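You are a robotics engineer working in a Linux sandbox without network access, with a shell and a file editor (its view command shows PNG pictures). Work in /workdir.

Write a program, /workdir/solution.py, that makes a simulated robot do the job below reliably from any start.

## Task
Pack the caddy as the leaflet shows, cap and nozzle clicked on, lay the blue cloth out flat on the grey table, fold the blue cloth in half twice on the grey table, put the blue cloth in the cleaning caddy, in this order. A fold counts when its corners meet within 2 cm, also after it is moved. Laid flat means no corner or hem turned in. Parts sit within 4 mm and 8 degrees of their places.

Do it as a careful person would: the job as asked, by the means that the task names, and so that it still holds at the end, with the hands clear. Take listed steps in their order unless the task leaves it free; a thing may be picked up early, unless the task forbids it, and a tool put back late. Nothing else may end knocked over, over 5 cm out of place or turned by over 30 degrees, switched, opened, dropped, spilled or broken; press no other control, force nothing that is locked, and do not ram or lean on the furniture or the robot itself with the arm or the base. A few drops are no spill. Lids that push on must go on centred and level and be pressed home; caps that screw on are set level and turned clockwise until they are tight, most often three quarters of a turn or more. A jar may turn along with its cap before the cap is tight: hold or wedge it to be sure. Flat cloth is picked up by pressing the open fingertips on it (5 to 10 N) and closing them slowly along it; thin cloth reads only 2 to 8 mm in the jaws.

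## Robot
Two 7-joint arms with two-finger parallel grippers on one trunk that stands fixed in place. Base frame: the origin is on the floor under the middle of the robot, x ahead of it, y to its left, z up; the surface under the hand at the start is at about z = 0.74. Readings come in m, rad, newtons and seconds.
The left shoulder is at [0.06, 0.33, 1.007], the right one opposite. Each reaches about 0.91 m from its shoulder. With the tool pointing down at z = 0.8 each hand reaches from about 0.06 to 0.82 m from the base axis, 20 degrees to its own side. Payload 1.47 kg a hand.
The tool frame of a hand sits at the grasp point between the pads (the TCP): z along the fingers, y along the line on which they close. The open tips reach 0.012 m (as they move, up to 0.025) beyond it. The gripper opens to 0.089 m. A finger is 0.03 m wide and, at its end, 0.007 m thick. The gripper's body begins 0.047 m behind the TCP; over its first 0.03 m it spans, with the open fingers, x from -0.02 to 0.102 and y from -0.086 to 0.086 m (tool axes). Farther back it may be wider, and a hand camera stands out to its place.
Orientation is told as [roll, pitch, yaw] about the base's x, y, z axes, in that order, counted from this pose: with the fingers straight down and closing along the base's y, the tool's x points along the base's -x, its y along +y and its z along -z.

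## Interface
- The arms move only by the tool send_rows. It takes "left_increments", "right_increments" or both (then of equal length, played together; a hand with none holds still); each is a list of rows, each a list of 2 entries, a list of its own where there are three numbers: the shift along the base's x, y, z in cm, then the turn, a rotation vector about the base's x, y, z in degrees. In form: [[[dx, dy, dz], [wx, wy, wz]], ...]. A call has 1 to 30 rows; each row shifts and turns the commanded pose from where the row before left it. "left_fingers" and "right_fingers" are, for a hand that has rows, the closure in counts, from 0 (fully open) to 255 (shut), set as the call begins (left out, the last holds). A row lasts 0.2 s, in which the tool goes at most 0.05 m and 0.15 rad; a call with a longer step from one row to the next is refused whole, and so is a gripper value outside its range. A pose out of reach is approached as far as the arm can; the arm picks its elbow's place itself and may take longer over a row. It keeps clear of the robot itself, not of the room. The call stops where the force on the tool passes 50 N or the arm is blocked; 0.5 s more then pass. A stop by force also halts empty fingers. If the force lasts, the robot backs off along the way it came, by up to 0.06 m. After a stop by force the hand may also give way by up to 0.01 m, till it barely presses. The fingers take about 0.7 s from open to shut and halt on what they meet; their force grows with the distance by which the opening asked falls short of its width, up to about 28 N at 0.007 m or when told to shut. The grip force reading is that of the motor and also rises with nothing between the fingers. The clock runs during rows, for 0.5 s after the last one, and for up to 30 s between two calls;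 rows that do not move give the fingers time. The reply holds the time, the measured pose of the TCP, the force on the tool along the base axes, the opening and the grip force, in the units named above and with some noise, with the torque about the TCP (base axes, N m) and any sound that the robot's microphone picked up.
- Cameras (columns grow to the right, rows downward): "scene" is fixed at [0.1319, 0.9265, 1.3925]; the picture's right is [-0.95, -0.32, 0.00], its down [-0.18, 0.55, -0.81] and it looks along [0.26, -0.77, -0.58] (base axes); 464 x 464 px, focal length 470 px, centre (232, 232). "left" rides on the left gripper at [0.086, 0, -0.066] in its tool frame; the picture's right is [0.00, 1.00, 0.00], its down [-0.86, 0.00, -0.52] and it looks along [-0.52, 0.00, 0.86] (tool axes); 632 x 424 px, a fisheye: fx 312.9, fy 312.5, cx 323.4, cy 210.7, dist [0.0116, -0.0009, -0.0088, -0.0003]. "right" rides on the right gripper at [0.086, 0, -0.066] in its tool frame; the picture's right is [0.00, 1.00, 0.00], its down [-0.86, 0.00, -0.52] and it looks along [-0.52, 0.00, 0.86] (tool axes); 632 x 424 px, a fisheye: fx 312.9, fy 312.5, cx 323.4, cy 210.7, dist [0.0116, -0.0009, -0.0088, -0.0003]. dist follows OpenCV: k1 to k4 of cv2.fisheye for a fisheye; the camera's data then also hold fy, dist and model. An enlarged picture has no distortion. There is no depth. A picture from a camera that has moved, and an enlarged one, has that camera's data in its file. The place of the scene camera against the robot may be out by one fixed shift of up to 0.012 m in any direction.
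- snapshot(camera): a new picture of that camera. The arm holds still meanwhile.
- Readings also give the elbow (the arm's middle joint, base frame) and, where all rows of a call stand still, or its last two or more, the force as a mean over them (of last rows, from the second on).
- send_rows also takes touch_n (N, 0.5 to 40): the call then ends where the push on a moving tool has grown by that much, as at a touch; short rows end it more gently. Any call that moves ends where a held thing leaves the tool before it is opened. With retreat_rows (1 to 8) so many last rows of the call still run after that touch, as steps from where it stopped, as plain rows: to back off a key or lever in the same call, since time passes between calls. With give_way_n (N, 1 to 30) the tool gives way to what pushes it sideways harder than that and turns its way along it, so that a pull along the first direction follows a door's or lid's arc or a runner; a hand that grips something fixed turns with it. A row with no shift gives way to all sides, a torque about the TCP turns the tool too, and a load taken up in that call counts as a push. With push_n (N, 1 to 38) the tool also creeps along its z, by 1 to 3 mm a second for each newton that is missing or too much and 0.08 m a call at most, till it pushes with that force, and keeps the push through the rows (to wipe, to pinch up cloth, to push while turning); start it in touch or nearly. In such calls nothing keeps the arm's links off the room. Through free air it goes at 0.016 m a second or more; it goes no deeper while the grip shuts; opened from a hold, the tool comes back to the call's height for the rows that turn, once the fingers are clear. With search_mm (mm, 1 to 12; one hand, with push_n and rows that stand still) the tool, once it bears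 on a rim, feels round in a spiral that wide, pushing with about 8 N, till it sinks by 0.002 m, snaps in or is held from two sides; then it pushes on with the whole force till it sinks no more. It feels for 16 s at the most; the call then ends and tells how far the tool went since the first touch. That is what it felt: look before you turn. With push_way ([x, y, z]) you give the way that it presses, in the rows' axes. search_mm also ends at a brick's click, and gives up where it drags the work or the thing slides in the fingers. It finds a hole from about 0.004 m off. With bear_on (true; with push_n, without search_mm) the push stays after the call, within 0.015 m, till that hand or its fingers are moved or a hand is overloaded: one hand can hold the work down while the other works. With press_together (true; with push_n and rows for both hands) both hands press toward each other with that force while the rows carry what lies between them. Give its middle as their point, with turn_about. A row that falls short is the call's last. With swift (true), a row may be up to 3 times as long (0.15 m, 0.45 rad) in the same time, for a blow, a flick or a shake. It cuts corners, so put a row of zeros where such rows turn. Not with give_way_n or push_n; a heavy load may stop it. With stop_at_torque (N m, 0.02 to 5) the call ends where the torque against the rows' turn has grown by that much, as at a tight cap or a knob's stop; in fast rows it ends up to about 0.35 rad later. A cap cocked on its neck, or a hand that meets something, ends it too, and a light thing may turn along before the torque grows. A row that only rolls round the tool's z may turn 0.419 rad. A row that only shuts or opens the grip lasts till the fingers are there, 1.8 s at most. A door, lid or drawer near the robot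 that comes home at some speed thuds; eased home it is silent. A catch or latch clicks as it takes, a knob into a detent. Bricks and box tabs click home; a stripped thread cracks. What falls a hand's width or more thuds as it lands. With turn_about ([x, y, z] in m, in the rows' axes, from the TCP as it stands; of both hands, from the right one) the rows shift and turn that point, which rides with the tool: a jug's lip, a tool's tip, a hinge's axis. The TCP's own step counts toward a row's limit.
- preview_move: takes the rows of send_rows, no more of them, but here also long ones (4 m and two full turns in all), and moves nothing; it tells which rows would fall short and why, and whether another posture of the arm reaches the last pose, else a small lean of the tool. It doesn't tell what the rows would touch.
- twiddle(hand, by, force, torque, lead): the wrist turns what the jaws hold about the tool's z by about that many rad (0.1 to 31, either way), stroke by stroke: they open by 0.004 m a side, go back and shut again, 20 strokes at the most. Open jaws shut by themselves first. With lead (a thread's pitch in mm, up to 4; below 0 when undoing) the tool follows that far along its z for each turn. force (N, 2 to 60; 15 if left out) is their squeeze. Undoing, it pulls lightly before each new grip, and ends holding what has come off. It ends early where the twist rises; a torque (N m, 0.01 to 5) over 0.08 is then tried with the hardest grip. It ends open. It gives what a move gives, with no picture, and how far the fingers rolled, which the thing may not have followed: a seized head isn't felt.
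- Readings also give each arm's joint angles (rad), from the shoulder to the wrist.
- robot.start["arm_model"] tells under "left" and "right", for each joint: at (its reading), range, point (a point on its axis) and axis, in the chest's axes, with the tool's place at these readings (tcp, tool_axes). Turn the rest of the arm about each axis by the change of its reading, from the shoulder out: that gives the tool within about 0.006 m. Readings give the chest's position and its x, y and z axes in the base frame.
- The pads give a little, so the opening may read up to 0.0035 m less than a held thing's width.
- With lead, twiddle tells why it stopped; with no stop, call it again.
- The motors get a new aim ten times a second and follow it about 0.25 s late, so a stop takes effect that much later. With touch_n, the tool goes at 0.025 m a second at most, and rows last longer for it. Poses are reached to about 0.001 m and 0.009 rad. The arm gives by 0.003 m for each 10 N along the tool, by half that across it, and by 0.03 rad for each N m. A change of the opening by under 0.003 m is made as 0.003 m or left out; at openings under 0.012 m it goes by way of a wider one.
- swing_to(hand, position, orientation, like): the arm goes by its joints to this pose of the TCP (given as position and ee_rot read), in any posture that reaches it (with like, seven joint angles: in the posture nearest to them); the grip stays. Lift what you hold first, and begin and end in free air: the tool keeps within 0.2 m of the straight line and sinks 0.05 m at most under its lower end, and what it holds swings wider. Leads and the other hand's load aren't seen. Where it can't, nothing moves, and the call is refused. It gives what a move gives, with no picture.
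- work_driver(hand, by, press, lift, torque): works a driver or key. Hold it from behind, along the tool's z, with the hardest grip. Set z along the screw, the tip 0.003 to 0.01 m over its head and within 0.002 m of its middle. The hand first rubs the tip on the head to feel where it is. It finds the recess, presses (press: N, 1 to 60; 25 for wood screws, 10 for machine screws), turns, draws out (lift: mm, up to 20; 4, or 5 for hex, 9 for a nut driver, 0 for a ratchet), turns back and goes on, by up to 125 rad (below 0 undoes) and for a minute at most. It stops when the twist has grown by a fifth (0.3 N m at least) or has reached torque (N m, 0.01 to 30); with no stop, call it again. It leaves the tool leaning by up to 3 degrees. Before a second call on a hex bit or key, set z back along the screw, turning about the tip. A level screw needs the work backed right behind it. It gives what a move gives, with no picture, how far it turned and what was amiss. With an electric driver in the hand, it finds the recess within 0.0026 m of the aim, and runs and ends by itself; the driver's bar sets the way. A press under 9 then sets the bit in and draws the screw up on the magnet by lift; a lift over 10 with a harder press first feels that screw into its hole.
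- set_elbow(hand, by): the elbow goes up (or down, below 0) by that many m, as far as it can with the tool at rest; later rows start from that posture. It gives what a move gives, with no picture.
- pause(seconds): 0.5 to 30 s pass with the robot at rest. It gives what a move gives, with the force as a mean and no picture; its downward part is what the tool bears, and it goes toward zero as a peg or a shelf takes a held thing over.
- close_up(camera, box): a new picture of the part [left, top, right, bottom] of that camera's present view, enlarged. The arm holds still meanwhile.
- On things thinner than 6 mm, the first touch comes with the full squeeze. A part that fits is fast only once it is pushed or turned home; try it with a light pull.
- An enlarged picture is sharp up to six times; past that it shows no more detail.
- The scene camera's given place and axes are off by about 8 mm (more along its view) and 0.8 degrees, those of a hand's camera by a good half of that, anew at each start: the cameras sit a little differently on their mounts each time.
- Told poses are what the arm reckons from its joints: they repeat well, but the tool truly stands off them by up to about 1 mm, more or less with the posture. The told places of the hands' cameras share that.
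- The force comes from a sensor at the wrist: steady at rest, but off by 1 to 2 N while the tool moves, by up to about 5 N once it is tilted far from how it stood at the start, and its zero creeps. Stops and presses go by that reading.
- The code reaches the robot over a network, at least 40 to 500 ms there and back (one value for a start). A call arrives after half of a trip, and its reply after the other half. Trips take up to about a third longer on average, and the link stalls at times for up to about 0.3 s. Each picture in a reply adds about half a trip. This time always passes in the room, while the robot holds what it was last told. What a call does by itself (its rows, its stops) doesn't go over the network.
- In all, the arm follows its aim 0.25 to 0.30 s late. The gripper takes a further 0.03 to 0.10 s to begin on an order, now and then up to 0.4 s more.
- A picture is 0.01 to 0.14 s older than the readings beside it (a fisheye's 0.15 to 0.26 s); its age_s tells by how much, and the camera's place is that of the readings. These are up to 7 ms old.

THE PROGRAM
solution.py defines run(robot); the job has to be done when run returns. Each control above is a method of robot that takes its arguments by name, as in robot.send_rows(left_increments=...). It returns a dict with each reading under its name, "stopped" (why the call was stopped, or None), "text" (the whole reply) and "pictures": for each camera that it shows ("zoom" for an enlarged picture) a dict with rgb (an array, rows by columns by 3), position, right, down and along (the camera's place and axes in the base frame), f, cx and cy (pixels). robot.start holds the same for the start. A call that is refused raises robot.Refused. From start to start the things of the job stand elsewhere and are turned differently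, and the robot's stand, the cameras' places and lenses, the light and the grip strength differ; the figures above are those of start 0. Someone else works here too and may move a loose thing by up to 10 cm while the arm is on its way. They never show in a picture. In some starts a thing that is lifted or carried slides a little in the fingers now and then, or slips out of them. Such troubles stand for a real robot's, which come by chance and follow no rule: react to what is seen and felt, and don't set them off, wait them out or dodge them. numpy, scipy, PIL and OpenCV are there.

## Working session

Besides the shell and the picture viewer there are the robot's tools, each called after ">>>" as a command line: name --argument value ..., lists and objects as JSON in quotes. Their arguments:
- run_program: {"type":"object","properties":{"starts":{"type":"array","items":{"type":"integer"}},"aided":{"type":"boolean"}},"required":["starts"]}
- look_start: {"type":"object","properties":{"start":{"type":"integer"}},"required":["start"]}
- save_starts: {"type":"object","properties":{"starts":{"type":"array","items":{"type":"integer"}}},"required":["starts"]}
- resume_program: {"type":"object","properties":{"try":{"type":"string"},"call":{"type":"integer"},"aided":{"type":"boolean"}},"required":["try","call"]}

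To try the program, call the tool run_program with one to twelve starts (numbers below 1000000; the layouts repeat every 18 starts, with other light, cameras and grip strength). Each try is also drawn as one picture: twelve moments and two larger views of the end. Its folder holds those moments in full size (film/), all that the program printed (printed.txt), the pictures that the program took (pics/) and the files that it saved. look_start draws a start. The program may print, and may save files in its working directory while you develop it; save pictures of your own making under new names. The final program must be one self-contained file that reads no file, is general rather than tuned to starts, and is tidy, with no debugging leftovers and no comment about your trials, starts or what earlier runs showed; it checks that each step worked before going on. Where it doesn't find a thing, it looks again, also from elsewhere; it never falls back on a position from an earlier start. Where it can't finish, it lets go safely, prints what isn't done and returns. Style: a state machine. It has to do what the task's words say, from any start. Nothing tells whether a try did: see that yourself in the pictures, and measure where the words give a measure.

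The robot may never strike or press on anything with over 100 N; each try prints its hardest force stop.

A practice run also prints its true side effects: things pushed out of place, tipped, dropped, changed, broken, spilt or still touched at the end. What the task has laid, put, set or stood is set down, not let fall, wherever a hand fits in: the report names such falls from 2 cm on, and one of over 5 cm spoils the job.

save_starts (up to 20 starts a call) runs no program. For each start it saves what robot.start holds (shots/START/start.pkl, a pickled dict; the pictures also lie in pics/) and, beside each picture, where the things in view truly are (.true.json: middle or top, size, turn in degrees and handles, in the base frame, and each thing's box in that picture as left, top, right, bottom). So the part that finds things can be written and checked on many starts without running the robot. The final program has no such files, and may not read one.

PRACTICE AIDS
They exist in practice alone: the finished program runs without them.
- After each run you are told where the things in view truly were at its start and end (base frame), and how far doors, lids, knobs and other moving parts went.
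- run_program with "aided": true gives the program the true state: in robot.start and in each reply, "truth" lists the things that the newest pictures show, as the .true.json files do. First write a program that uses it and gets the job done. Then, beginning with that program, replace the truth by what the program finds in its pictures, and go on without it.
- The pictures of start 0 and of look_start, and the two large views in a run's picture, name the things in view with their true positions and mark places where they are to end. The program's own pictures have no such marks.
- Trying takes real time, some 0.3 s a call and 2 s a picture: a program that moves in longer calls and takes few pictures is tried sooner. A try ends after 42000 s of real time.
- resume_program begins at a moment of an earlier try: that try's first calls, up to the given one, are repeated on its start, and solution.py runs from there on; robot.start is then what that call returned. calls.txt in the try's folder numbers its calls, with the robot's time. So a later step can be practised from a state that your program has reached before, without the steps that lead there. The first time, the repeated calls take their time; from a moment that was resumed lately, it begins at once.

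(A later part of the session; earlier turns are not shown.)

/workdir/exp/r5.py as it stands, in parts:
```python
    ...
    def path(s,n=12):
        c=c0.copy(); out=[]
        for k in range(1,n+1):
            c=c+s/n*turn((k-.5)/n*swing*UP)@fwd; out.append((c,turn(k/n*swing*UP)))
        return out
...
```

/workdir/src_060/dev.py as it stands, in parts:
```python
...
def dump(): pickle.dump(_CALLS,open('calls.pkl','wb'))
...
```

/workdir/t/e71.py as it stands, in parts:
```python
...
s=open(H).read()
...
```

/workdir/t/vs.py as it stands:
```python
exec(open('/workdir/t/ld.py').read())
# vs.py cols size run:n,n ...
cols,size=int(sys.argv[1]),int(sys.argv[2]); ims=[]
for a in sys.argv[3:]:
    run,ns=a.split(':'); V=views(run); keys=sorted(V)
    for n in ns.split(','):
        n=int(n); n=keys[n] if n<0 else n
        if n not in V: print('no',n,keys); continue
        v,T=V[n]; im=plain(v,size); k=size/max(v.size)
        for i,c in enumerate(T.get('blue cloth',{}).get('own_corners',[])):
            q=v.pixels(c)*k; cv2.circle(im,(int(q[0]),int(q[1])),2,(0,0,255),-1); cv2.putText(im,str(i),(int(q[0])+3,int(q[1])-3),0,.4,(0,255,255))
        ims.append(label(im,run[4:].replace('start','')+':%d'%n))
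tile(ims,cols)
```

```bash
cd /workdir && awk '/FIND_PART nozzle/{f=1} f' runs/061_start40/log.txt | grep -v "down " | cut -c1-200 | head -90; grep -c "left the tool" runs/0[4-6]*/log.txt | grep -v ":0"
```

```text
#128 t=305.8 real=445 FIND_PART nozzle | r [ 0.4529 -0.51    0.8527] gap 88.8
      slab wood True [0.3949 0.4023 0.758 ] 86 0.93
      parts nozzle s0.74 [0.409  0.3553 0.7459] t100.0 ERR[-0.   3.3 -0.1] T100
#130 t=309.5 real=450 REACH_FOR_PART nozzle | r [ 0.4531 -0.5103  0.8525] gap 88.8
      plan NO PLAN
      see nozzle s0.96 [0.4074 0.353  0.7459] t100.0 ERR[-1.6  1.  -0.1] T100
      plan NO PLAN
#133 t=319.5 real=459 MAKE_ROOM nozzle | l [0.3935 0.3636 0.8883] gap 88.8
   #136 BOARD MOVED [0.399, 0.424, 0.753] -96.0 L [0.3601 0.3747 0.7718] [-0.1 -0.2  0.2]
#137 t=329.3 real=468 FIND_PART nozzle | l [0.3584 0.3407 0.8317] gap 0.0
      slab wood True [0.3974 0.4259 0.758 ] 263 0.91
      parts nozzle s0.80 [0.4096 0.3544 0.7459] t100.0 ERR[ 0.6  2.4 -0.1] T100
#139 t=331.6 real=472 REACH_FOR_PART nozzle | l [0.3804 0.3295 1.0591] gap 88.8
      plan left g100/12 2.08: az0 ln0 c0.63 o23 > az300 ln0 c0.00 o34 @0.50,0.22
      see nozzle s0.94 [0.4076 0.3525 0.7459] t100.0 ERR[-1.4  0.5 -0.1] T100
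      plan left g100/12 2.05: az1 ln0 c0.63 o23 > az300 ln0 c0.00 o34 @0.50,0.22
#141 t=336.0 real=479 GRASP_PART nozzle | l [0.3992 0.3547 0.8319] gap 88.8
#144 t=342.2 real=484 CARRY_PART nozzle | l [0.397  0.3529 0.768 ] gap 14.7
#145 t=346.4 real=490 SET_PART_DOWN nozzle | l [0.4943 0.2312 0.8119] gap 14.7
   #147 send_rows STOP stopped in row 6 (left hand): the force on the tool changed by as much as was asked; the commanded pose now li
#149 t=353.3 real=498 REACH_FOR_PART nozzle | l [0.4946 0.2318 0.843 ] gap 34.9
      plan right g-45/13 1.01: az119 ln54 c0.29 o34 > az74 ln-44 c0.16 o34 FINAL
      see nozzle s0.90 [0.5015 0.2206 0.7459] t100.0 ERR[ 0.5 -1.4 -0.1] T100
      plan right g-45/13 0.73: az119 ln54 c0.29 o34 > az74 ln-44 c0.16 o34 FINAL
#152 t=365.0 real=510 GRASP_PART nozzle | r [0.527  0.1749 0.8066] gap 88.8
#155 t=370.6 real=514 CARRY_PART nozzle | r [0.5025 0.219  0.7695] gap 14.5
      seat True caddy s1.00 base blower s1.00 [ 0.3032 -0.3522  0.7913] t0.5 ERR[ 0.2 -1.2 -0.7] T0
#158 t=380.7 real=528 AIM_PART nozzle | r [ 0.3207 -0.2852  0.9272] gap 14.5
      held nominal nozzle s1.00 [ 0.3146 -0.3079  0.9292] t0.5 ERR[1.6 4.1 2.2] T2 | fit nozzle s0.13 [ 0.3145 -0.308   0.9296] t0.5 ERR[1.5 4.  2.6] T2 d_tool [-0.3 -0.  -0.3] dang 0.0
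#159 t=380.7 real=529 SEAT_PART nozzle | r [ 0.3207 -0.2852  0.9272] gap 14.5
   #161 send_rows STOP stopped in row 2 (right hand): the force on the tool changed by as much as was asked; the commanded pose now l
   #163 send_rows STOP stopped in row 4 (right hand): the force on the tool changed by as much as was asked; the commanded pose now l
   #165 send_rows STOP stopped in row 3 (right hand): the force on the tool changed by as much as was asked; the commanded pose now l
   #167 send_rows STOP stopped in row 4 (right hand): the force on the tool changed by as much as was asked; the commanded pose now l
   #169 send_rows STOP stopped in row 3 (right hand): the force on the tool changed by as much as was asked; the commanded pose now l
   #171 send_rows STOP stopped in row 4 (right hand): the force on the tool changed by as much as was asked; the commanded pose now l
   #173 send_rows STOP stopped in row 3 (right hand): the force on the tool changed by as much as was asked; the commanded pose now l
      STEM False off [ 1. -8. 71.] tilt 2
#174 t=399.6 real=560 FIND_SEAT nozzle | r [ 0.3093 -0.3298  0.8787] gap 14.5
      slab tan True [ 0.4352 -0.2893  0.769 ] 151 0.97
#176 t=405.8 real=570 REPLAN_CARRY nozzle | r [ 0.3047 -0.2892  1.0995] gap 14.5
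#176 t=405.8 real=571 CARRY_PART nozzle | r [ 0.3047 -0.2892  1.0995] gap 14.5
      seat True caddy s1.00 base blower s1.00 [ 0.3034 -0.3525  0.7911] t0.4 ERR[ 0.4 -1.5 -0.9] T0
#179 t=414.6 real=584 AIM_PART nozzle | r [ 0.3206 -0.2865  0.9249] gap 14.5
      held nominal nozzle s1.00 [ 0.3145 -0.3092  0.9269] t0.5 ERR[1.5 4.8 1.9] T2 | fit nozzle s0.20 [ 0.3145 -0.3091  0.9249] t0.5 ERR[ 1.5  4.9 -0.1] T2 d_tool [ 1.6 -0.   1.3] dang 0.1
#180 t=414.6 real=586 SEAT_PART nozzle | r [ 0.3206 -0.2865  0.9249] gap 14.5
   #182 send_rows STOP stopped in row 2 (right hand): the force on the tool changed by as much as was asked; the commanded pose now l
   #184 send_rows STOP stopped in row 4 (right hand): the force on the tool changed by as much as was asked; the commanded pose now l
   #186 send_rows STOP stopped in row 4 (right hand): the force on the tool changed by as much as was asked; the commanded pose now l
   #188 send_rows STOP stopped in row 4 (right hand): the force on the tool changed by as much as was asked; the commanded pose now l
   #190 send_rows STOP stopped in row 4 (right hand): the force on the tool changed by as much as was asked; the commanded pose now l
   #192 send_rows STOP stopped in row 4 (right hand): the force on the tool changed by as much as was asked; the commanded pose now l
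   #194 send_rows STOP stopped in row 4 (right hand): the force on the tool changed by as much as was asked; the commanded pose now l
      STEM False off [ 1. -7. 70.] tilt 2
#195 t=433.6 real=616 FIND_SEAT nozzle | r [ 0.3086 -0.3297  0.879 ] gap 14.5
      slab tan True [ 0.435  -0.2889  0.769 ] 152 0.87
#197 t=439.1 real=625 REPLAN_CARRY nozzle | r [ 0.305  -0.359   1.0989] gap 14.5
#197 t=439.1 real=626 CARRY_PART nozzle | r [ 0.305  -0.359   1.0989] gap 14.5
#198 t=446.5 real=635 SET_PART_DOWN nozzle | r [0.5011 0.2203 0.8158] gap 14.5
   #200 send_rows STOP stopped in row 5 (right hand): the force on the tool changed by as much as was asked; the commanded pose now l
#202 t=453.3 real=642 REACH_FOR_PART nozzle | r [0.5273 0.1748 0.8204] gap 34.4
      plan right g-45/13 0.90: az119 ln54 c0.23 o34 > az104 ln-44 c0.36 o34 FINAL
      see nozzle s0.93 [0.5004 0.2239 0.7459] t100.0 ERR[ 0.4 -1.1 -0.1] T100
      plan right g-45/13 0.96: az119 ln54 c0.29 o34 > az104 ln-44 c0.36 o34 FINAL
#204 t=455.1 real=645 GRASP_PART nozzle | r [0.5283 0.1754 0.8097] gap 88.4
#207 t=460.7 real=650 CARRY_PART nozzle | r [0.5015 0.2221 0.7687] gap 14.5
   #208 send_rows STOP stopped in row 5 (right hand): the held thing left the tool; the commanded pose is now the measured one
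      NOT ARRIVED right [ 240.4  547.2 -106.2] q [ 0.723  0.908 -0.408  1.351  1.319  1.333 -2.199] want [-0.5676 -0.3843 -0.0001  2.5006  0.243   1.2958 -2.498 ]
#208 t=462.5 real=652 PART_DROPPED nozzle | r [0.5668 0.1095 0.828 ] gap 0.0
#208 t=462.5 real=652 FIND_PART nozzle | r [0.5668 0.1095 0.828 ] gap 0.0
      slab wood False
      parts nozzle s0.68 [0.5431 0.164  0.7459] t100.0 ERR[ 0.1  1.  -0.1] T100
#211 t=473.1 real=664 REACH_FOR_PART nozzle | r [ 0.2499 -0.6396  1.0206] gap 88.8
      plan right g-45/13 1.43: az104 ln55 c0.55 o34 > az104 ln-44 c0.36 o34 FINAL
      see nozzle s0.93 [0.5433 0.1619 0.746 ] t100.0 ERR[ 0.3 -1.1 -0. ] T100
      plan right g-45/13 0.98: az114 ln55 c0.30 o34 > az104 ln-44 c0.36 o34 FINAL
#214 t=487.9 real=678 GRASP_PART nozzle | r [0.5569 0.1103 0.8043] gap 88.8
GIVEUP dev limit {'reach the spray': 2, 'pick up the spray': 2, 'carry the spray': 2, 'move the spray on': 1, 'seat the spray': 1, 'find the brush': 1, 'reach the brush': 1, 'pick up the brush': 1, 'c
runs/040_start3/log.txt:1
runs/045_start39/log.txt:1
runs/045_start40/log.txt:1
runs/045_start44/log.txt:1
runs/045_start51/log.txt:1
runs/047_start62/log.txt:1
runs/051_start78/log.txt:1
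runs/053_start101/log.txt:2
runs/055_start101/log.txt:2
runs/055_start118/log.txt:1
runs/055_start122/log.txt:1
runs/059_start123/log.txt:1
runs/059_start140/log.txt:1
runs/059_start143/log.txt:2
runs/061_start114/log.txt:3
runs/061_start40/log.txt:3
```

```bash
cd /workdir && cat > t/hd1.py <<'E'
exec(open('/workdir/t/ld.py').read())
import re
rows=[]
for d in sorted(glob.glob('runs/04[5-9]*')+glob.glob('runs/0[5-9]*')):
    try: log=open(d+'/log.txt').read()
    except Exception: continue
    for m in re.finditer(r'held nominal (\w+) s1.00 \[([^]]*)\] t(\S+) ERR\[([^]]*)\] T(\d+) \| fit \w+ s(\S+) \[([^]]*)\] t(\S+) ERR\[([^]]*)\] T\d+ d_tool \[([^]]*)\] dang (\S+)\n(?:.*\n)*?#(\d+)',log):
        e0,e1=[np.array(m[i].split(),float) for i in (4,9)]
        rows.append((d[5:],m[1],int(m[12]),np.array(m[2].split(),float),float(m[6]),e0,e1,int(m[5])))
pickle.dump(rows,open('t/hd.pkl','wb'))
print(len(rows))
for r in rows:
    if r[4]<.55 or np.hypot(*r[6][:2])>3.5: print(r[0],r[1],r[2],r[4],r[5],r[6],r[7],os.path.isdir(f'runs/{r[0]}/pics') and len(os.listdir(f'runs/{r[0]}/pics')))
E
python3 t/hd1.py; python3 t/vs.py 3 500 061_start40:158,159,180
```

```text
437
045_start36 spray 20 0.33 [-0.   0.1  2.3] [0.7 0.7 2.4] 0 132
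045_start36 brush 37 0.53 [-0.1 -0.2  0.4] [-0.3 -0.8  0.6] 1 132
045_start36 blower 52 0.35 [ 0.7 -0.2  0.7] [ 0.5 -0.5 -0.9] 1 132
045_start36 nozzle 104 0.17 [-0.7 -0.   0. ] [-0.7 -0.  -0.9] 1 132
045_start38 blower 55 0.24 [0.3 0.5 0.1] [ 0.3 -0.2 -0.6] 1 124
045_start38 cap 88 0.54 [0.  0.  0.9] [-0.2 -0.7  0. ] 0 124
045_start38 nozzle 112 0.19 [-0.3  0.3 -0.2] [-0.3  0.2  0.4] 1 124
045_start39 spray 18 0.53 [-0.2 -0.4 -0.4] [-0.3 -0.5 -0.8] 1 124
045_start39 brush 35 0.0 [0.8 0.1 1.3] [0.8 0.1 1.3] 1 124
045_start39 blower 52 0.33 [ 0.2 -0.1  0.1] [ 0.  -0.5 -1.1] 1 124
045_start39 nozzle 116 0.06 [1.  0.3 3.1] [1.  0.2 3.8] 4 124
045_start40 spray 29 0.22 [ 1.8 -0.8  6.3] [ 2.5 -1.   5.9] 0 148
045_start40 brush 48 0.34 [-0.2  0.2  0.5] [-0.2  0.3  0.4] 0 148
045_start40 blower 87 0.23 [-1.   0.5  0.9] [-1.1 -0.1 -0.3] 0 148
045_start40 cap 118 0.35 [-0.5 -1.1  1.8] [ 0.4 -0.2  1.4] 5 148
045_start42 blower 75 0.22 [-0.   0.7  3.2] [0.  0.5 3.1] 1 122
045_start42 nozzle 125 0.2 [ 0.9 -0.2  0. ] [ 0.9 -0.2 -1. ] 1 122
045_start44 spray 18 0.46 [ 0.2 -0.1  0.4] [ 1.  -0.2  0.4] 0 156
045_start47 spray 22 0.29 [1.  0.8 0. ] [1.  0.2 0.1] 0 126
045_start47 brush 39 0.0 [-0.3 -0.9 -0.5] [-0.3 -0.9 -0.5] 0 126
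045_start47 blower 69 0.17 [-0.2 -0.5 -0.2] [-0.4 -1.4 -0.9] 1 126
045_start47 cap 102 0.35 [ 0.8  0.1 -0.2] [ 0.7 -0.2 -0. ] 0 126
045_start47 nozzle 136 0.1 [-0.1 -1.5  2. ] [-0.1 -1.5  2.7] 0 126
045_start48 blower 69 0.12 [0.4 0.8 4.7] [0.4 0.3 4.7] 0 140
045_start48 nozzle 124 0.21 [-0.1  1.   1.8] [-0.1  1.1  0.4] 3 140
045_start50 brush 59 0.0 [-1.6 -1.  -0. ] [-1.6 -1.  -0. ] 0 170
045_start50 blower 74 0.07 [-1.3  0.3 -0.3] [-1.2  0.3 -0.4] 0 170
045_start50 nozzle 124 0.51 [-0.8 -0.5  1.2] [-0.9 -0.8  1.1] 0 170
045_start51 brush 44 0.35 [-0.3  0.1  0.6] [-0.7 -1.1 -0.6] 2 160
045_start51 blower 60 0.22 [-0.7  0.6 -0.3] [-0.8  0.4 -1.2] 4 160
045_start51 blower 74 0.08 [ 0.7 -0.8  0.4] [ 0.7 -0.7 -0.9] 0 160
045_start51 blower 78 0.05 [ 1.  -1.1  0. ] [ 1.1 -1.2 -0. ] 1 160
045_start51 nozzle 124 0.14 [-0.   0.1  2.3] [-0.   0.1  2.3] 3 160
045_start52 brush 35 0.52 [-1.3 -0.6  0.1] [-1.3 -0.6  0.3] 1 128
045_start52 blower 62 0.11 [ 0.1  0.2 -0.2] [ 0.3  0.3 -1.1] 0 128
045_start52 nozzle 115 0.14 [0.2 0.1 1.7] [0.1 0.1 2.4] 0 128
045_start53 spray 20 0.44 [-0.1  0.5  2. ] [0.1 0.5 1.8] 0 122
045_start53 brush 39 0.23 [-0.4 -0.2  0.2] [-0.2 -0.1  0.4] 0 122
045_start53 blower 57 0.21 [-0.   0.7 -0.6] [-0.  -0.9 -1.5] 1 122
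045_start53 nozzle 113 0.22 [-0.1 -0.3  0.5] [-0.  -0.3 -0.6] 1 122
047_start54 spray 20 0.15 [0.3 0.8 1.9] [1.  1.4 1.8] 0 166
047_start54 brush 38 0.5 [ 0.2 -0.3  0.5] [ 0.2 -0.6  0.7] 0 166
047_start54 blower 53 0.25 [-0.2 -0.7 -0.1] [ 0.2  0.  -1.1] 1 166
047_start54 cap 72 0.46 [-0.8 -0.1  0.4] [-0.2 -0.6 -0.7] 0 166
047_start54 nozzle 104 0.26 [ 0.4  0.2 -0.4] [ 0.4  0.2 -0.9] 1 166
047_start55 brush 46 0.09 [-4.8 -5.2 -1.3] [-4.7 -5.1 -1.4] 21 130
047_start57 spray 18 0.45 [-1.3 -1.7 -0.4] [-1.3 -1.7 -0.7] 0 172
047_start57 brush 35 0.0 [ 0.1  0.  -0.1] [ 0.1  0.  -0.1] 0 172
047_start57 blower 53 0.21 [-0.5  1.   0.3] [-0.7  0.3  0.4] 0 172
047_start57 nozzle 105 0.36 [ 0.6 -0.7 -1.2] [ 0.6 -0.7 -1.7] 3 172
047_start58 brush 47 0.0 [ 1.4 -0.   2.1] [ 1.4 -0.   2.1] 1 140
047_start58 blower 66 0.26 [ 1.4  0.6 -0.9] [ 1.1 -0.6 -1.4] 1 140
047_start58 cap 95 0.46 [ 0.2 -0.2  2.1] [1.2 0.7 0.3] 0 140
047_start58 nozzle 135 0.26 [-0.3  0.1  0.3] [-0.3  0.1 -0.8] 1 140
047_start59 spray 20 0.52 [0.3 0.1 1.1] [ 0.1 -0.4  0.8] 0 146
047_start59 brush 35 0.0 [-5.  -9.  -1.9] [-5.  -9.  -1.9] 11 146
047_start59 brush 50 0.0 [ -1.8 -10.3  -0.8] [ -1.8 -10.3  -0.8] 11 146
047_start59 brush 56 0.33 [-4.4 -8.6 -0.8] [-4.1 -8.2 -0.5] 11 146
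047_start59 brush 71 0.0 [-0.4 -1.   0.3] [-0.4 -1.   0.3] 0 146
047_start59 brush 76 0.0 [ 0.  -0.7  0.1] [ 0.  -0.7  0.1] 0 146
047_start59 blower 94 0.17 [0.5 0.5 0.7] [0.4 0.4 0.8] 0 146
047_start59 nozzle 161 0.14 [-0.2 -0.3  0.4] [-0.2 -0.3  0.9] 1 146
047_start61 blower 52 0.33 [ 1.   0.5 -0.2] [ 0.9  0.3 -0.9] 0 118
047_start61 nozzle 105 0.25 [-0.2  0.1 -0.1] [-0.2  0.2 -1.3] 1 118
047_start62 spray 18 0.18 [-0.2  1.  -0.5] [-0.   0.9 -0.8] 0 146
047_start62 brush 34 0.15 [ 3.9  7.  -1.4] [ 3.5  6.5 -1. ] 11 146
047_start62 brush 43 0.0 [2.3 7.8 6.3] [2.3 7.9 6.3] 13 146
047_start62 brush 52 0.01 [5.4 6.3 6.9] [5.5 6.4 6.9] 13 146
047_start62 brush 61 0.0 [2.7 8.1 8.5] [2.7 8.1 8.5] 21 146
047_start62 brush 70 0.04 [-1.7  8.8  9.3] [-1.7  8.9  9.3] 31 146
047_start63 brush 34 0.32 [0.3 0.3 1.4] [0.4 0.6 1.1] 0 134
047_start63 blower 55 0.26 [ 0.5  0.  -0.4] [-0.2 -1.  -0.2] 0 134
047_start63 cap 74 0.0 [-0.4  3.3  3.6] [-0.4  3.3  3.6] 177 134
047_start63 cap 86 0.0 [-0.4  6.9  2.4] [-0.4  6.9  2.4] 179 134
047_start63 cap 111 0.49 [ 0.3 -0.3  1. ] [-0.  -0.9 -0.7] 0 134
047_start63 nozzle 154 0.28 [-1.1 -1.7  0.6] [-1.1 -1.9  1.6] 1 134
047_start64 spray 32 0.36 [-0.8 -0.1 -2.2] [-0.8 -0.2 -1.7] 0 148
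047_start64 brush 49 0.0 [-2.4 -8.4 -1.3] [-2.4 -8.4 -1.3] 11 148
047_start64 brush 64 0.25 [-6.3 -6.1 -1.9] [-6.4 -6.2 -1.8] 11 148
047_start64 brush 68 0.17 [-1.9 -8.8 -1.3] [-1.9 -8.8 -1.3] 11 148
047_start64 brush 83 0.0 [0.2 0.3 0.1] [0.2 0.3 0.1] 1 148
047_start64 brush 87 0.0 [ 0.6  0.3 -0.2] [ 0.6  0.3 -0.2] 0 148
047_start64 blower 106 0.21 [0.4 0.7 1.3] [ 0.5  0.9 -0.1] 1 148
047_start64 nozzle 176 0.31 [ 0.1 -0.   0.8] [ 0.1  0.2 -0.6] 2 148
047_start67 spray 33 0.36 [-0.4 -0.6  1.6] [-0.7 -1.4  1.5] 0 124
047_start67 blower 69 0.47 [ 0.4  0.8 -0.1] [-0.2 -0.1 -1.9] 1 124
047_start67 nozzle 120 0.37 [-0.1 -0.5  0.8] [-0.1 -0.5 -0.8] 0 124
047_start68 spray 31 0.47 [0.6 0.3 1. ] [1.  1.  0.4] 0 156
047_start68 brush 48 0.0 [-0.4 -0.2  0.6] [-0.4 -0.2  0.6] 0 156
047_start68 blower 64 0.04 [ 0.5 -0.6  0.2] [ 0.2 -0.6  0.3] 1 156
047_start68 nozzle 123 0.24 [ 0.1 -0.   0.9] [ 0.2  0.1 -0.7] 1 156
047_start69 brush 35 0.3 [-1.5 -0.8 -0.1] [-1.6 -0.9 -0.1] 0 124
047_start69 blower 52 0.33 [-1.2 -1.4 -2.9] [-0.9 -0.9 -2.9] 2 124
047_start69 blower 66 0.05 [-1.2 -0.8 -1.6] [-1.  -1.3 -1.8] 1 124
047_start69 nozzle 111 0.14 [-1.4 -2.4  0.6] [-1.4 -2.4  0.6] 1 124
048_start72 brush 38 0.0 [-0.2 -0.8 -0.3] [-0.2 -0.8 -0.3] 0 114
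048_start72 blower 53 0.27 [-0.4 -0.1  0.4] [-0.4 -0.2 -0.4] 0 114
048_start72 nozzle 102 0.23 [-0.   0.6  1.4] [-0.   0.6  0.1] 1 114
048_start73 brush 46 0.0 [-0.2  0.  -0. ] [-0.2  0.  -0. ] 0 164
048_start73 blower 80 0.12 [-0.2  0.  -0. ] [-0.4 -0.5 -0.7] 1 164
048_start73 nozzle 132 0.2 [-0.3 -0.2  0.1] [-0.4 -0.3 -0.6] 1 164
048_start74 brush 34 0.0 [ 0.2 -0.1  0.7] [ 0.2 -0.1  0.7] 0 122
048_start74 blower 52 0.28 [ 0.3  0.8 -0.4] [ 0.3 -0.2 -1.2] 3 122
048_start74 cap 84 0.44 [-0.3 -0.8  0.5] [ 0.3  0.2 -0. ] 2 122
048_start74 nozzle 108 0.25 [0.4 0.2 0.2] [0.4 0.1 1.1] 2 122
048_start75 blower 63 0.38 [ 0.7  1.  -0.5] [ 0.3 -0.5 -1. ] 0 168
048_start75 nozzle 114 0.18 [ 0.6 -0.4  0.4] [ 0.6 -0.4 -0.7] 1 168
048_start77 spray 20 0.37 [1.7 2.8 4.3] [0.8 1.2 4.6] 0 124
048_start77 brush 37 0.0 [ 0.5 -0.  -0.1] [ 0.5 -0.  -0.1] 0 124
048_start77 blower 54 0.19 [ 0.3  1.2 -0.4] [ 0.2  0.8 -0.2] 0 124
048_start77 cap 71 0.48 [ 1.  -0.1 -0.6] [ 0.7 -0.4 -1. ] 0 124
048_start77 nozzle 97 0.19 [ 0.7  1.3 -1.7] [ 0.7  1.2 -1.2] 1 124
048_start78 brush 45 0.0 [ 0.6 -0.1 -0.3] [ 0.6 -0.1 -0.3] 0 142
048_start78 blower 76 0.17 [0.4 0.2 1.4] [0.4 0.  1.4] 1 142
048_start78 nozzle 143 0.16 [-0.5  1.  -0.5] [-0.4  1.  -0.7] 1 142
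048_start80 brush 36 0.0 [-0.2 -0.7  0.7] [-0.2 -0.7  0.7] 1 126
048_start80 blower 63 0.14 [-0.5 -1.7  0.1] [-0.3 -1.5 -0.9] 1 126
048_start80 cap 93 0.36 [0.2 0.3 2.7] [0.2 1.3 2.3] 0 126
048_start80 nozzle 125 0.08 [ 0.7 -0.3 -0.2] [ 0.7 -0.4 -1.4] 1 126
048_start82 spray 32 0.06 [0.7 4.  3.3] [0.7 3.8 3.5] 1 126
048_start82 blower 67 0.25 [-0.3  0.5  0.7] [-0.1  0.8 -0.3] 0 126
048_start82 cap 98 0.47 [-0.3 -0.3 -0.2] [-0.3 -0.7  0.2] 0 126
048_start82 nozzle 136 0.24 [ 0.2 -0.2 -0.1] [ 0.2 -0.1 -1.1] 1 126
048_start84 blower 65 0.16 [0.5 0.7 5.5] [0.5 0.2 5.5] 0 124
048_start84 nozzle 132 0.18 [0.  1.3 1.3] [0.  1.3 0.5] 4 124
048_start86 brush 49 0.0 [-0.9  0.  -0.6] [-0.9  0.  -0.6] 1 124
048_start86 blower 64 0.21 [-0.4 -0.2 -2.6] [-1.4  0.2 -2.3] 4 124
048_start86 cap 92 0.33 [ 0.2  3.1 -0.3] [ 0.2  2.2 -0.7] 10 124
048_start86 nozzle 123 0.19 [-0.3 -0.3 -0.2] [-0.3 -0.3 -0.6] 2 124
048_start88 spray 18 0.34 [0.6 1.1 6.9] [0.3 0.6 6.9] 1 130
048_start88 brush 36 0.0 [ 0.2 -0.8  4.4] [ 0.2 -0.8  4.4] 1 130
048_start88 blower 64 0.05 [ 0.2 -0.7  0.3] [ 0.5 -0.7  0. ] 0 130
048_start88 cap 87 0.53 [ 0.  -0.3  0.4] [-0.1 -0.5  0.6] 2 130
048_start88 nozzle 120 0.08 [ 0.8 -0.6  0.6] [ 0.8 -0.6 -1.1] 1 130
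048_start89 brush 38 0.0 [0.3 0.2 3.5] [0.3 0.2 3.5] 1 116
048_start89 blower 57 0.36 [ 0.2  0.4 -1.1] [ 0.2 -1.  -1.2] 0 116
048_start89 nozzle 105 0.26 [-0.4 -0.1  0.6] [-0.4 -0.1 -1.1] 2 116
049_start21 brush 35 0.0 [ 0.  -1.4  1.9] [ 0.  -1.4  1.9] 0 132
049_start21 blower 54 0.35 [1.  1.2 0.1] [ 1.   1.1 -0.3] 0 132
049_start21 nozzle 106 0.2 [ 0.7 -0.4  0.5] [ 0.7 -0.4  0.1] 3 132
049_start22 spray 29 0.54 [-0.3 -0.6  0.3] [-0.  -0.8 -0.6] 0 142
049_start22 brush 45 0.0 [-0.1  0.3  0.2] [-0.1  0.3  0.2] 0 142
049_start22 blower 62 0.36 [ 0.6  0.5 -1.5] [ 0.3 -0.8 -1.4] 1 142
049_start22 nozzle 130 0.12 [-0.2 -0.   1.6] [-0.2 -0.   2.3] 1 142
049_start24 spray 29 0.2 [ 0.6  0.6 -0.2] [ 1.1  0.5 -0.4] 1 188
049_start24 blower 92 0.24 [ 0.5 -0.   0.3] [ 0.5 -0.3 -0.4] 1 188
049_start24 nozzle 181 0.14 [0.8 0.5 1.3] [ 0.9  0.5 -0.2] 1 188
049_start25 brush 37 0.0 [-0.  -1.   2.5] [-0.  -1.   2.5] 0 154
049_start25 blower 53 0.28 [1.  0.3 0.4] [ 1.   0.6 -0.6] 0 154
049_start25 cap 82 0.33 [ 1.2  1.5 -0.2] [ 0.3  0.5 -0.2] 1 154
049_start25 nozzle 126 0.24 [ 1.  -0.8 -0.5] [ 1.  -0.9  0.9] 0 154
049_start29 brush 39 0.0 [0.3 0.3 0. ] [0.3 0.3 0. ] 0 182
049_start29 blower 69 0.17 [-0.5  1.1  1.7] [-0.6  0.4  1.7] 0 182
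049_start29 nozzle 136 0.34 [ 0.3  0.9 -0.5] [ 0.5  1.3 -1.1] 1 182
049_start31 brush 52 0.0 [-0.1 -1.4  0.4] [-0.1 -1.4  0.4] 0 142
049_start31 blower 69 0.29 [0.4 0.7 0.1] [ 0.1  0.1 -0.9] 0 142
049_start31 nozzle 129 0.21 [-0.8 -0.4  0.6] [-0.8 -0.4 -1. ] 1 142
049_start33 spray 18 0.23 [ 0.9 -0.1  4.9] [ 1.9 -0.1  4.5] 0 134
049_start33 brush 38 0.0 [-0.1  1.5  0.2] [-0.1  1.5  0.2] 0 134
049_start33 blower 54 0.06 [-1.  -0.6  0.1] [-0.9 -0.2  0.2] 1 134
049_start33 cap 75 0.39 [ 1.3 -3.8 -4.1] [ 0.9 -2.6 -4.6] 4 134
049_start33 nozzle 119 0.11 [-0.7  0.5  1.5] [-0.7  0.5  1.6] 1 134
049_start39 spray 18 0.28 [-0.6 -1.5  5. ] [-0.9 -2.7  4.4] 0 132
049_start39 brush 36 0.0 [0.3 0.  0. ] [0.3 0.  0. ] 0 132
049_start39 blower 54 0.36 [0.7 0.  0.3] [ 0.5 -0.7 -0.6] 0 132
049_start39 nozzle 106 0.11 [ 0.3 -0.2  1. ] [ 0.3 -0.2  1. ] 4 132
049_start43 spray 20 0.21 [0. 1. 0.] [-0.   0.8  0. ] 0 142
049_start43 brush 37 0.0 [ 0.7  0.3 -0.5] [ 0.7  0.3 -0.5] 0 142
049_start43 blower 52 0.41 [-0.1 -0.  -2.8] [-0.2 -0.2 -2.6] 2 142
049_start43 nozzle 105 0.16 [-0.3 -0.1  1. ] [-0.3 -0.2  1.5] 1 142
049_start49 brush 49 0.0 [1.8 0.2 0.3] [1.8 0.2 0.3] 0 134
049_start49 blower 65 0.15 [ 0.6 -0.4  0.4] [ 0.5 -0.6  0.3] 3 134
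049_start49 cap 83 0.53 [ 0.6 -1.4  0.3] [ 0.4 -0.8  0.1] 1 134
049_start49 nozzle 116 0.23 [-0.6  0.3  0.6] [-0.6  0.3  0. ] 1 134
049_start56 brush 35 0.0 [ 0.4 -0.5 -0.5] [ 0.4 -0.5 -0.5] 0 136
049_start56 blower 53 0.37 [ 0.3  0.6 -0.9] [ 0.3 -0.3 -0.8] 1 136
049_start56 cap 83 0.01 [2.2 5.8 0.9] [2.2 5.8 0.9] 6 136
049_start56 nozzle 129 0.25 [0.5 0.2 0.9] [0.5 0.2 1. ] 0 136
049_start65 spray 22 0.44 [0.1 3.8 0.8] [0.1 1.3 1.2] 0 140
049_start65 brush 40 0.0 [-0.  -0.2  0. ] [-0.  -0.2  0. ] 0 140
049_start65 blower 70 0.19 [-0.1  0.2  2.1] [-0.1  0.4  2.1] 1 140
049_start65 cap 99 0.5 [ 0.6  1.6 -0.3] [ 0.3  0.6 -0. ] 0 140
049_start65 nozzle 135 0.17 [-0.5 -0.1  0.5] [-0.5 -0.2 -1. ] 1 140
053_start101 brush 39 0.0 [ 0.9 -0.7 -0.5] [ 0.9 -0.7 -0.5] 0 82
053_start101 blower 74 0.35 [ 0.1 -0.1  0.8] [ 0.  -0.5 -0.4] 1 82
053_start101 cap 102 0.45 [ 0.1 -2.1 -0.4] [ 0.2 -1.5 -0.5] 2 82
053_start101 nozzle 138 0.11 [0.8 0.1 1.8] [0.8 0.1 0.5] 1 82
055_start101 brush 49 0.66 [ 1.5 -3.9  2.3] [ 1.7 -4.7  1.4] 5 158
055_start101 brush 60 0.59 [-0.9 -5.9  0.2] [-1.1 -6.3 -0.3] 9 158
055_start101 blower 91 0.32 [ 0.6 -0.5 -0.2] [ 0.5 -1.  -1.1] 1 158
055_start101 nozzle 172 0.27 [-0.2 -0.3  3.3] [-0.2 -0.7  3.7] 2 158
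055_start112 brush 46 0.53 [0.  0.2 0.8] [-0.   0.1  1. ] 0 142
055_start112 blower 65 0.31 [ 0.1  1.2 -0.7] [-0.2 -0.  -0.9] 3 142
055_start112 nozzle 133 0.26 [-0.7  0.1  0.1] [-0.6  0.3 -0.9] 1 142
055_start113 brush 35 0.0 [0.3 0.3 0.1] [0.3 0.3 0.1] 0 120
055_start113 blower 53 0.27 [-0.2  1.9 -1.1] [-0.7  0.1 -1.3] 1 120
055_start113 nozzle 92 0.11 [ 0.1  0.5 -1.6] [ 0.1  0.5 -0.9] 1 120
055_start114 brush 46 0.0 [-0.  -1.3  1.3] [-0.  -1.3  1.3] 0 126
055_start114 blower 77 0.08 [ 0.4 -0.7  8.6] [ 0.4 -1.   8.6] 6 126
055_start114 cap 112 0.27 [-0.3 -2.4 -0.7] [-0.3 -0.8 -1.4] 1 126
055_start114 nozzle 154 0.21 [-0.8  3.5  1.6] [-0.8  3.5  0.9] 2 126
055_start115 spray 20 0.39 [0.6 0.4 4.4] [0.5 0.  4.4] 0 116
055_start115 brush 37 0.0 [0.8 0.9 0.4] [0.8 0.9 0.4] 0 116
055_start115 blower 53 0.22 [ 0.8  0.6 -0.3] [ 0.8  0.4 -1.6] 1 116
055_start115 nozzle 106 0.12 [0.1 0.1 1.9] [0.1 0.1 0.3] 1 116
055_start116 spray 18 0.52 [ 0.8 -1.2 -0. ] [ 0.7 -1.2  0. ] 1 140
055_start116 brush 34 0.0 [0.  0.4 0.4] [0.  0.4 0.4] 0 140
055_start116 blower 61 0.11 [ 0.7 -1.  -0. ] [ 0.9 -1.1 -0.2] 0 140
055_start116 cap 91 0.29 [ 0.  -0.   2.2] [0.  1.3 1. ] 0 140
055_start116 nozzle 128 0.18 [-0.1 -0.3  0.2] [-0.2 -0.3  0.9] 1 140
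055_start117 brush 36 0.0 [-1.4 -0.6 -0.6] [-1.4 -0.6 -0.6] 0 120
055_start117 blower 53 0.37 [-1.3  0.2 -1.3] [-2.2 -1.2 -1. ] 1 120
055_start117 cap 72 0.19 [0.1 0.5 1. ] [ 0.2 -0.3 -0.3] 1 120
055_start117 nozzle 94 0.19 [-1.  -0.5 -0.5] [-1.  -0.5 -0. ] 1 120
055_start118 spray 32 0.37 [0.9 2.8 9.1] [0.4 1.  9.4] 0 182
055_start118 brush 51 0.0 [0.1 0.1 1.3] [0.1 0.1 1.3] 0 182
055_start118 blower 77 0.08 [-0.3  0.7  1. ] [-0.3  1.1  0.9] 1 182
055_start118 cap 111 0.39 [-1.1 -0.2  1. ] [-1.1 -0.9 -0.3] 1 182
055_start118 nozzle 150 0.37 [-0.1  0.2  1.3] [-0.1  0.4 -0.4] 1 182
055_start119 brush 39 0.0 [0.4 0.3 0.2] [0.4 0.3 0.2] 0 134
055_start119 blower 69 0.26 [-0.3 -0.2  1.3] [-0.2  0.3  1.3] 1 134
055_start119 nozzle 133 0.16 [0.3 0.4 0.7] [ 0.3  0.3 -0.2] 1 134
055_start120 spray 21 0.15 [ 1.4  3.7 -1.2] [ 0.6  2.5 -1. ] 2 140
055_start120 brush 37 0.0 [-0.8 -0.2  0.3] [-0.8 -0.2  0.3] 0 140
055_start120 blower 65 0.18 [0.3 0.7 1.5] [0.3 1.1 1.4] 0 140
055_start120 nozzle 133 0.06 [-0.1  0.7  0.6] [-0.1  0.7  0.3] 1 140
055_start121 brush 50 0.0 [ 0.5 -0.1  1.1] [ 0.5 -0.1  1.1] 1 124
055_start121 blower 66 0.39 [1.3 1.4 0.4] [ 0.7  0.4 -0.2] 0 124
055_start121 nozzle 115 0.2 [-0.6 -0.1  0.8] [-0.6 -0.1 -0.2] 1 124
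055_start122 spray 31 0.0 [2.5 4.  6.4] [2.5 4.  6.4] 2 186
055_start122 brush 50 0.0 [ 0.3  0.3 -1.4] [ 0.3  0.3 -1.4] 0 186
055_start122 blower 65 0.01 [-1.5 -3.4 -3.2] [-1.5 -3.4 -3. ] 5 186
055_start122 nozzle 116 0.45 [1.6 0.5 2.3] [1.6 0.4 2.4] 1 186
057_start123 brush 37 0.46 [-2.1 -3.8  0.7] [-1.9 -3.   1.3] 0 82
057_start123 brush 52 0.0 [-0.1 -0.7  0.1] [-0.1 -0.7  0.1] 0 82
057_start123 brush 56 0.0 [-0.9 -1.  -0. ] [-0.9 -1.  -0. ] 1 82
057_start123 brush 60 0.0 [-1.4 -1.  -0. ] [-1.4 -1.  -0. ] 0 82
057_start123 blower 77 0.28 [-1.3 -1.1 -4.3] [-0.9 -0.5 -4.3] 2 82
057_start123 blower 81 0.31 [-0.9 -0.9 -3.1] [-0.5 -0.  -3.2] 5 82
057_start123 blower 85 0.33 [-1.1 -1.2 -2.7] [-0.6 -0.3 -2.9] 5 82
057_start123 blower 89 0.23 [ 0.2  0.4 -0.7] [ 0.2  0.4 -1.9] 5 82
057_start123 blower 93 0.21 [-0.5  0.4 -0.9] [-0.5  0.4 -2.1] 5 82
057_start123 blower 97 0.11 [1.  3.4 2.3] [1.4 3.9 2. ] 7 82
057_start123 blower 101 0.12 [1.7 3.6 2.5] [1.9 4.1 2.3] 7 82
057_start131 spray 20 0.51 [ 0.5  2.1 -1.6] [-0.   1.2 -0.9] 1 84
057_start131 brush 35 0.0 [-0.2  0.2  0. ] [-0.2  0.2  0. ] 0 84
057_start131 blower 53 0.31 [-0.2  0.4 -1.1] [-0.5 -0.6 -1.3] 1 84
057_start131 cap 70 0.43 [-1.4 -1.1 -3.5] [-0.5 -0.3 -3.3] 4 84
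057_start131 nozzle 102 0.26 [-0.   1.1  0.1] [-0.   1.1  0.1] 2 84
059_start123 spray 24 0.42 [ 1.8 -0.1  1.3] [ 2.1 -0.1  1. ] 0 142
059_start123 brush 40 0.0 [-0.6 -0.2  0.8] [-0.6 -0.2  0.8] 0 142
059_start123 blower 57 0.26 [-0.4 -0.4 -4.1] [-0.1  0.2 -4.1] 2 142
059_start123 nozzle 121 0.37 [-2.1 -1.1 -0.2] [-2.1 -1.1 -1.5] 1 142
059_start131 spray 26 0.31 [2.2 4.4 6. ] [1.  2.3 6.5] 0 144
059_start131 brush 43 0.0 [ 0.7  1.1 -0.8] [ 0.7  1.1 -0.8] 0 144
059_start131 blower 61 0.28 [-0.4  0.9 -0.2] [-0.7  0.1 -1.3] 0 144
059_start131 cap 78 0.5 [0.7 0.4 0.6] [0.7 0.5 0.5] 0 144
059_start131 nozzle 110 0.22 [-0.2  0.8  0.5] [-0.3  0.8  0.7] 1 144
059_start135 brush 40 0.0 [ 0.3 -0.2  0.5] [ 0.3 -0.2  0.5] 0 122
059_start135 blower 57 0.33 [ 1.5  0.6 -1.4] [ 0.7 -0.8 -1.4] 0 122
059_start135 nozzle 99 0.19 [ 0.6 -0.  -0.6] [ 0.6 -0.1  0.7] 2 122
059_start137 spray 28 0.06 [1.2 2.7 4.2] [1.2 2.6 4.3] 0 128
059_start137 brush 47 0.0 [-0.4 -1.1  0.3] [-0.4 -1.1  0.3] 0 128
059_start137 blower 76 0.16 [ 0.4 -0.6  4.3] [0.6 0.2 4.3] 2 128
059_start137 nozzle 141 0.24 [ 0.2 -0.8  0.9] [ 0.2 -0.8 -0.1] 5 128
059_start138 brush 44 0.0 [ 0.3  0.2 -0.1] [ 0.3  0.2 -0.1] 0 170
059_start138 blower 72 0.14 [-0.3  0.4  1.5] [-0.3  0.5  1.5] 1 170
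059_start140 brush 55 0.0 [-1.5 -0.  -1.9] [-1.5 -0.  -1.9] 1 178
059_start140 blower 70 0.1 [-1.4  0.1 -3.6] [-1.9  0.3 -3.4] 0 178
059_start140 nozzle 123 0.31 [-2.7  1.1 -0.8] [-2.8  0.9 -0.4] 1 178
059_start142 spray 24 0.52 [-0.1  0.  -0.9] [-0.4 -0.5 -1.4] 0 178
059_start142 brush 41 0.0 [ 0.2 -0.3 -0.5] [ 0.2 -0.3 -0.5] 0 178
059_start142 blower 68 0.04 [ 0.6  0.9 -0.1] [ 0.7  1.1 -0. ] 1 178
059_start142 cap 88 0.5 [-0.2  0.5 -0.3] [-0.2  1.  -1.2] 0 178
059_start142 nozzle 141 0.19 [0.4 0.8 1.1] [ 0.5  0.8 -0.7] 1 178
059_start143 spray 26 0.0 [3.  2.6 8.5] [3.  2.6 8.5] 3 134
059_start143 brush 47 0.0 [-0.   0.   0.5] [-0.   0.   0.5] 0 134
059_start143 blower 65 0.34 [ 0.2  1.  -2.6] [ 0.2 -0.4 -2.4] 0 134
059_start143 cap 104 0.38 [0.1 0.2 0.9] [-0.2 -0.5  0.6] 4 134
059_start143 nozzle 145 0.17 [-0.4  0.4  1.5] [-0.4  0.4  2.3] 0 134
059_start144 spray 26 0.43 [ 0.4 -0.1  1.4] [1.  0.6 1. ] 0 126
059_start144 brush 43 0.0 [-0.9 -0.6 -1. ] [-0.9 -0.6 -1. ] 0 126
059_start144 blower 61 0.3 [-0.9  0.2 -0.2] [-0.8  0.4 -1.5] 0 126
059_start144 nozzle 117 0.23 [0.2 0.3 1. ] [ 0.3  0.4 -0.8] 1 126
061_start113 spray 26 0.54 [0.1 1.1 1.5] [-0.2  0.5  1.1] 0 74
061_start113 brush 41 0.0 [0.5 0.5 0.1] [0.5 0.5 0.1] 0 74
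061_start113 blower 59 0.19 [-0.1  2.   1. ] [-0.2  1.4  1.3] 1 74
061_start113 nozzle 98 0.24 [ 1.   0.7 -1.6] [ 1.   0.7 -0.5] 1 74
061_start117 brush 40 0.0 [-1.5 -0.7 -0.6] [-1.5 -0.7 -0.6] 0 74
061_start117 blower 57 0.14 [-1.7  0.7  0. ] [-1.8  0.4  0.1] 1 74
061_start117 cap 79 0.36 [-0.5  0.3  1.3] [-0.5 -0.6  0.1] 0 74
061_start117 nozzle 101 0.24 [-1.  -0.7 -0.8] [-1.  -0.7 -0.2] 0 74
061_start131 spray 26 0.45 [ 1.5  2.8 -2.1] [ 2.3  4.1 -2.4] 6 74
061_start131 brush 41 0.0 [-0.6 -0.4 -0.4] [-0.6 -0.4 -0.4] 0 74
061_start131 blower 59 0.34 [ 0.1  0.8 -0.9] [-0.2 -0.3 -1.2] 0 74
061_start131 cap 76 0.54 [-0.   0.5 -0.1] [ 0.3  0.8 -0.5] 1 74
061_start131 nozzle 98 0.19 [-0.8 -0.1  0.4] [-0.8 -0.1  0.7] 1 74
061_start135 brush 40 0.0 [ 0.1 -0.4  0.3] [ 0.1 -0.4  0.3] 0 74
061_start135 blower 57 0.37 [ 1.   0.6 -1.2] [ 0.3 -0.6 -1.3] 0 74
061_start135 nozzle 101 0.3 [ 0.7  0.1 -0.6] [ 0.7 -0.   0.5] 1 74
061_start136 brush 59 0.0 [0.3 0.7 0. ] [0.3 0.7 0. ] 0 104
061_start136 brush 63 0.0 [ 0.   0.7 -0.2] [ 0.   0.7 -0.2] 0 104
061_start136 blower 85 0.16 [-1.1 -0.4  1.6] [-1.1 -0.3  1.6] 0 104
061_start136 nozzle 164 0.19 [1.  0.2 0.9] [1.1 0.2 0.3] 3 104
061_start138 brush 44 0.0 [0.5 0.7 3.8] [0.5 0.7 3.8] 0 82
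061_start138 blower 77 0.16 [-0.   0.4  1.4] [-0.   0.9  1.4] 1 82
061_start138 nozzle 135 0.23 [0.  1.4 0.7] [ 0.1  1.6 -0.7] 2 82
061_start139 blower 106 0.28 [ 0.1  0.7 -0.4] [-0.   0.5 -1.6] 0 138
061_start139 blower 111 0.25 [0.2 0.5 0.2] [ 0.1  0.3 -1. ] 0 138
061_start139 nozzle 169 0.11 [ 0.6 -0.2  2.2] [ 0.6 -0.2  2.5] 4 138
061_start141 brush 44 0.0 [-0.7  0.8  0.3] [-0.7  0.8  0.3] 0 88
061_start141 brush 48 0.0 [-0.8  0.6 -0.1] [-0.8  0.6 -0.1] 0 88
061_start141 blower 64 0.27 [-0.7 -1.1  0.4] [-0.3  0.4 -0.8] 0 88
061_start141 blower 68 0.29 [-0.8 -0.7  0.3] [-0.3  0.9 -0.9] 1 88
061_start141 nozzle 117 0.09 [-0.7  1.2  0.9] [-0.7  1.2  1. ] 2 88
061_start40 blower 68 0.31 [-0.5  1.7 -1.2] [-1.1 -0.3 -1.1] 1 104
061_start40 nozzle 159 0.13 [1.6 4.1 2.2] [1.5 4.  2.6] 2 104
061_start40 nozzle 180 0.2 [1.5 4.8 1.9] [ 1.5  4.9 -0.1] 2 104
061_start51 spray 24 0.42 [0.6 0.1 3.4] [2.2 0.5 2.6] 0 70
061_start51 brush 41 0.0 [-0.1 -1.1  1.2] [-0.1 -1.1  1.2] 1 70
061_start51 blower 58 0.37 [-0.8 -2.2  0.2] [-0.5 -1.1 -0.5] 0 70
061_start51 nozzle 100 0.09 [-0.4 -1.6  2.6] [-0.4 -1.5  2.2] 7 70
061_start69 spray 24 0.16 [ 1.2 -1.8  0.4] [ 1.7 -1.7 -0.1] 1 70
061_start69 brush 40 0.0 [-0.5 -0.3  0.6] [-0.5 -0.3  0.6] 0 70
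061_start69 blower 56 0.31 [-2.  -1.2 -1.3] [-1.6 -0.6 -2. ] 4 70
061_start69 nozzle 98 0.11 [-2.1 -2.1  1.4] [-2.1 -2.1  2. ] 3 70
no 158 [7, 13, 15, 16, 19, 30, 35, 41, 43, 46, 51, 57, 59, 61, 66, 68, 74, 76, 78, 84, 88, 90, 97, 99, 101, 113, 118, 120, 128, 130, 133, 139, 141, 152, 157, 159, 176, 178, 180, 197, 204, 211, 214]
```

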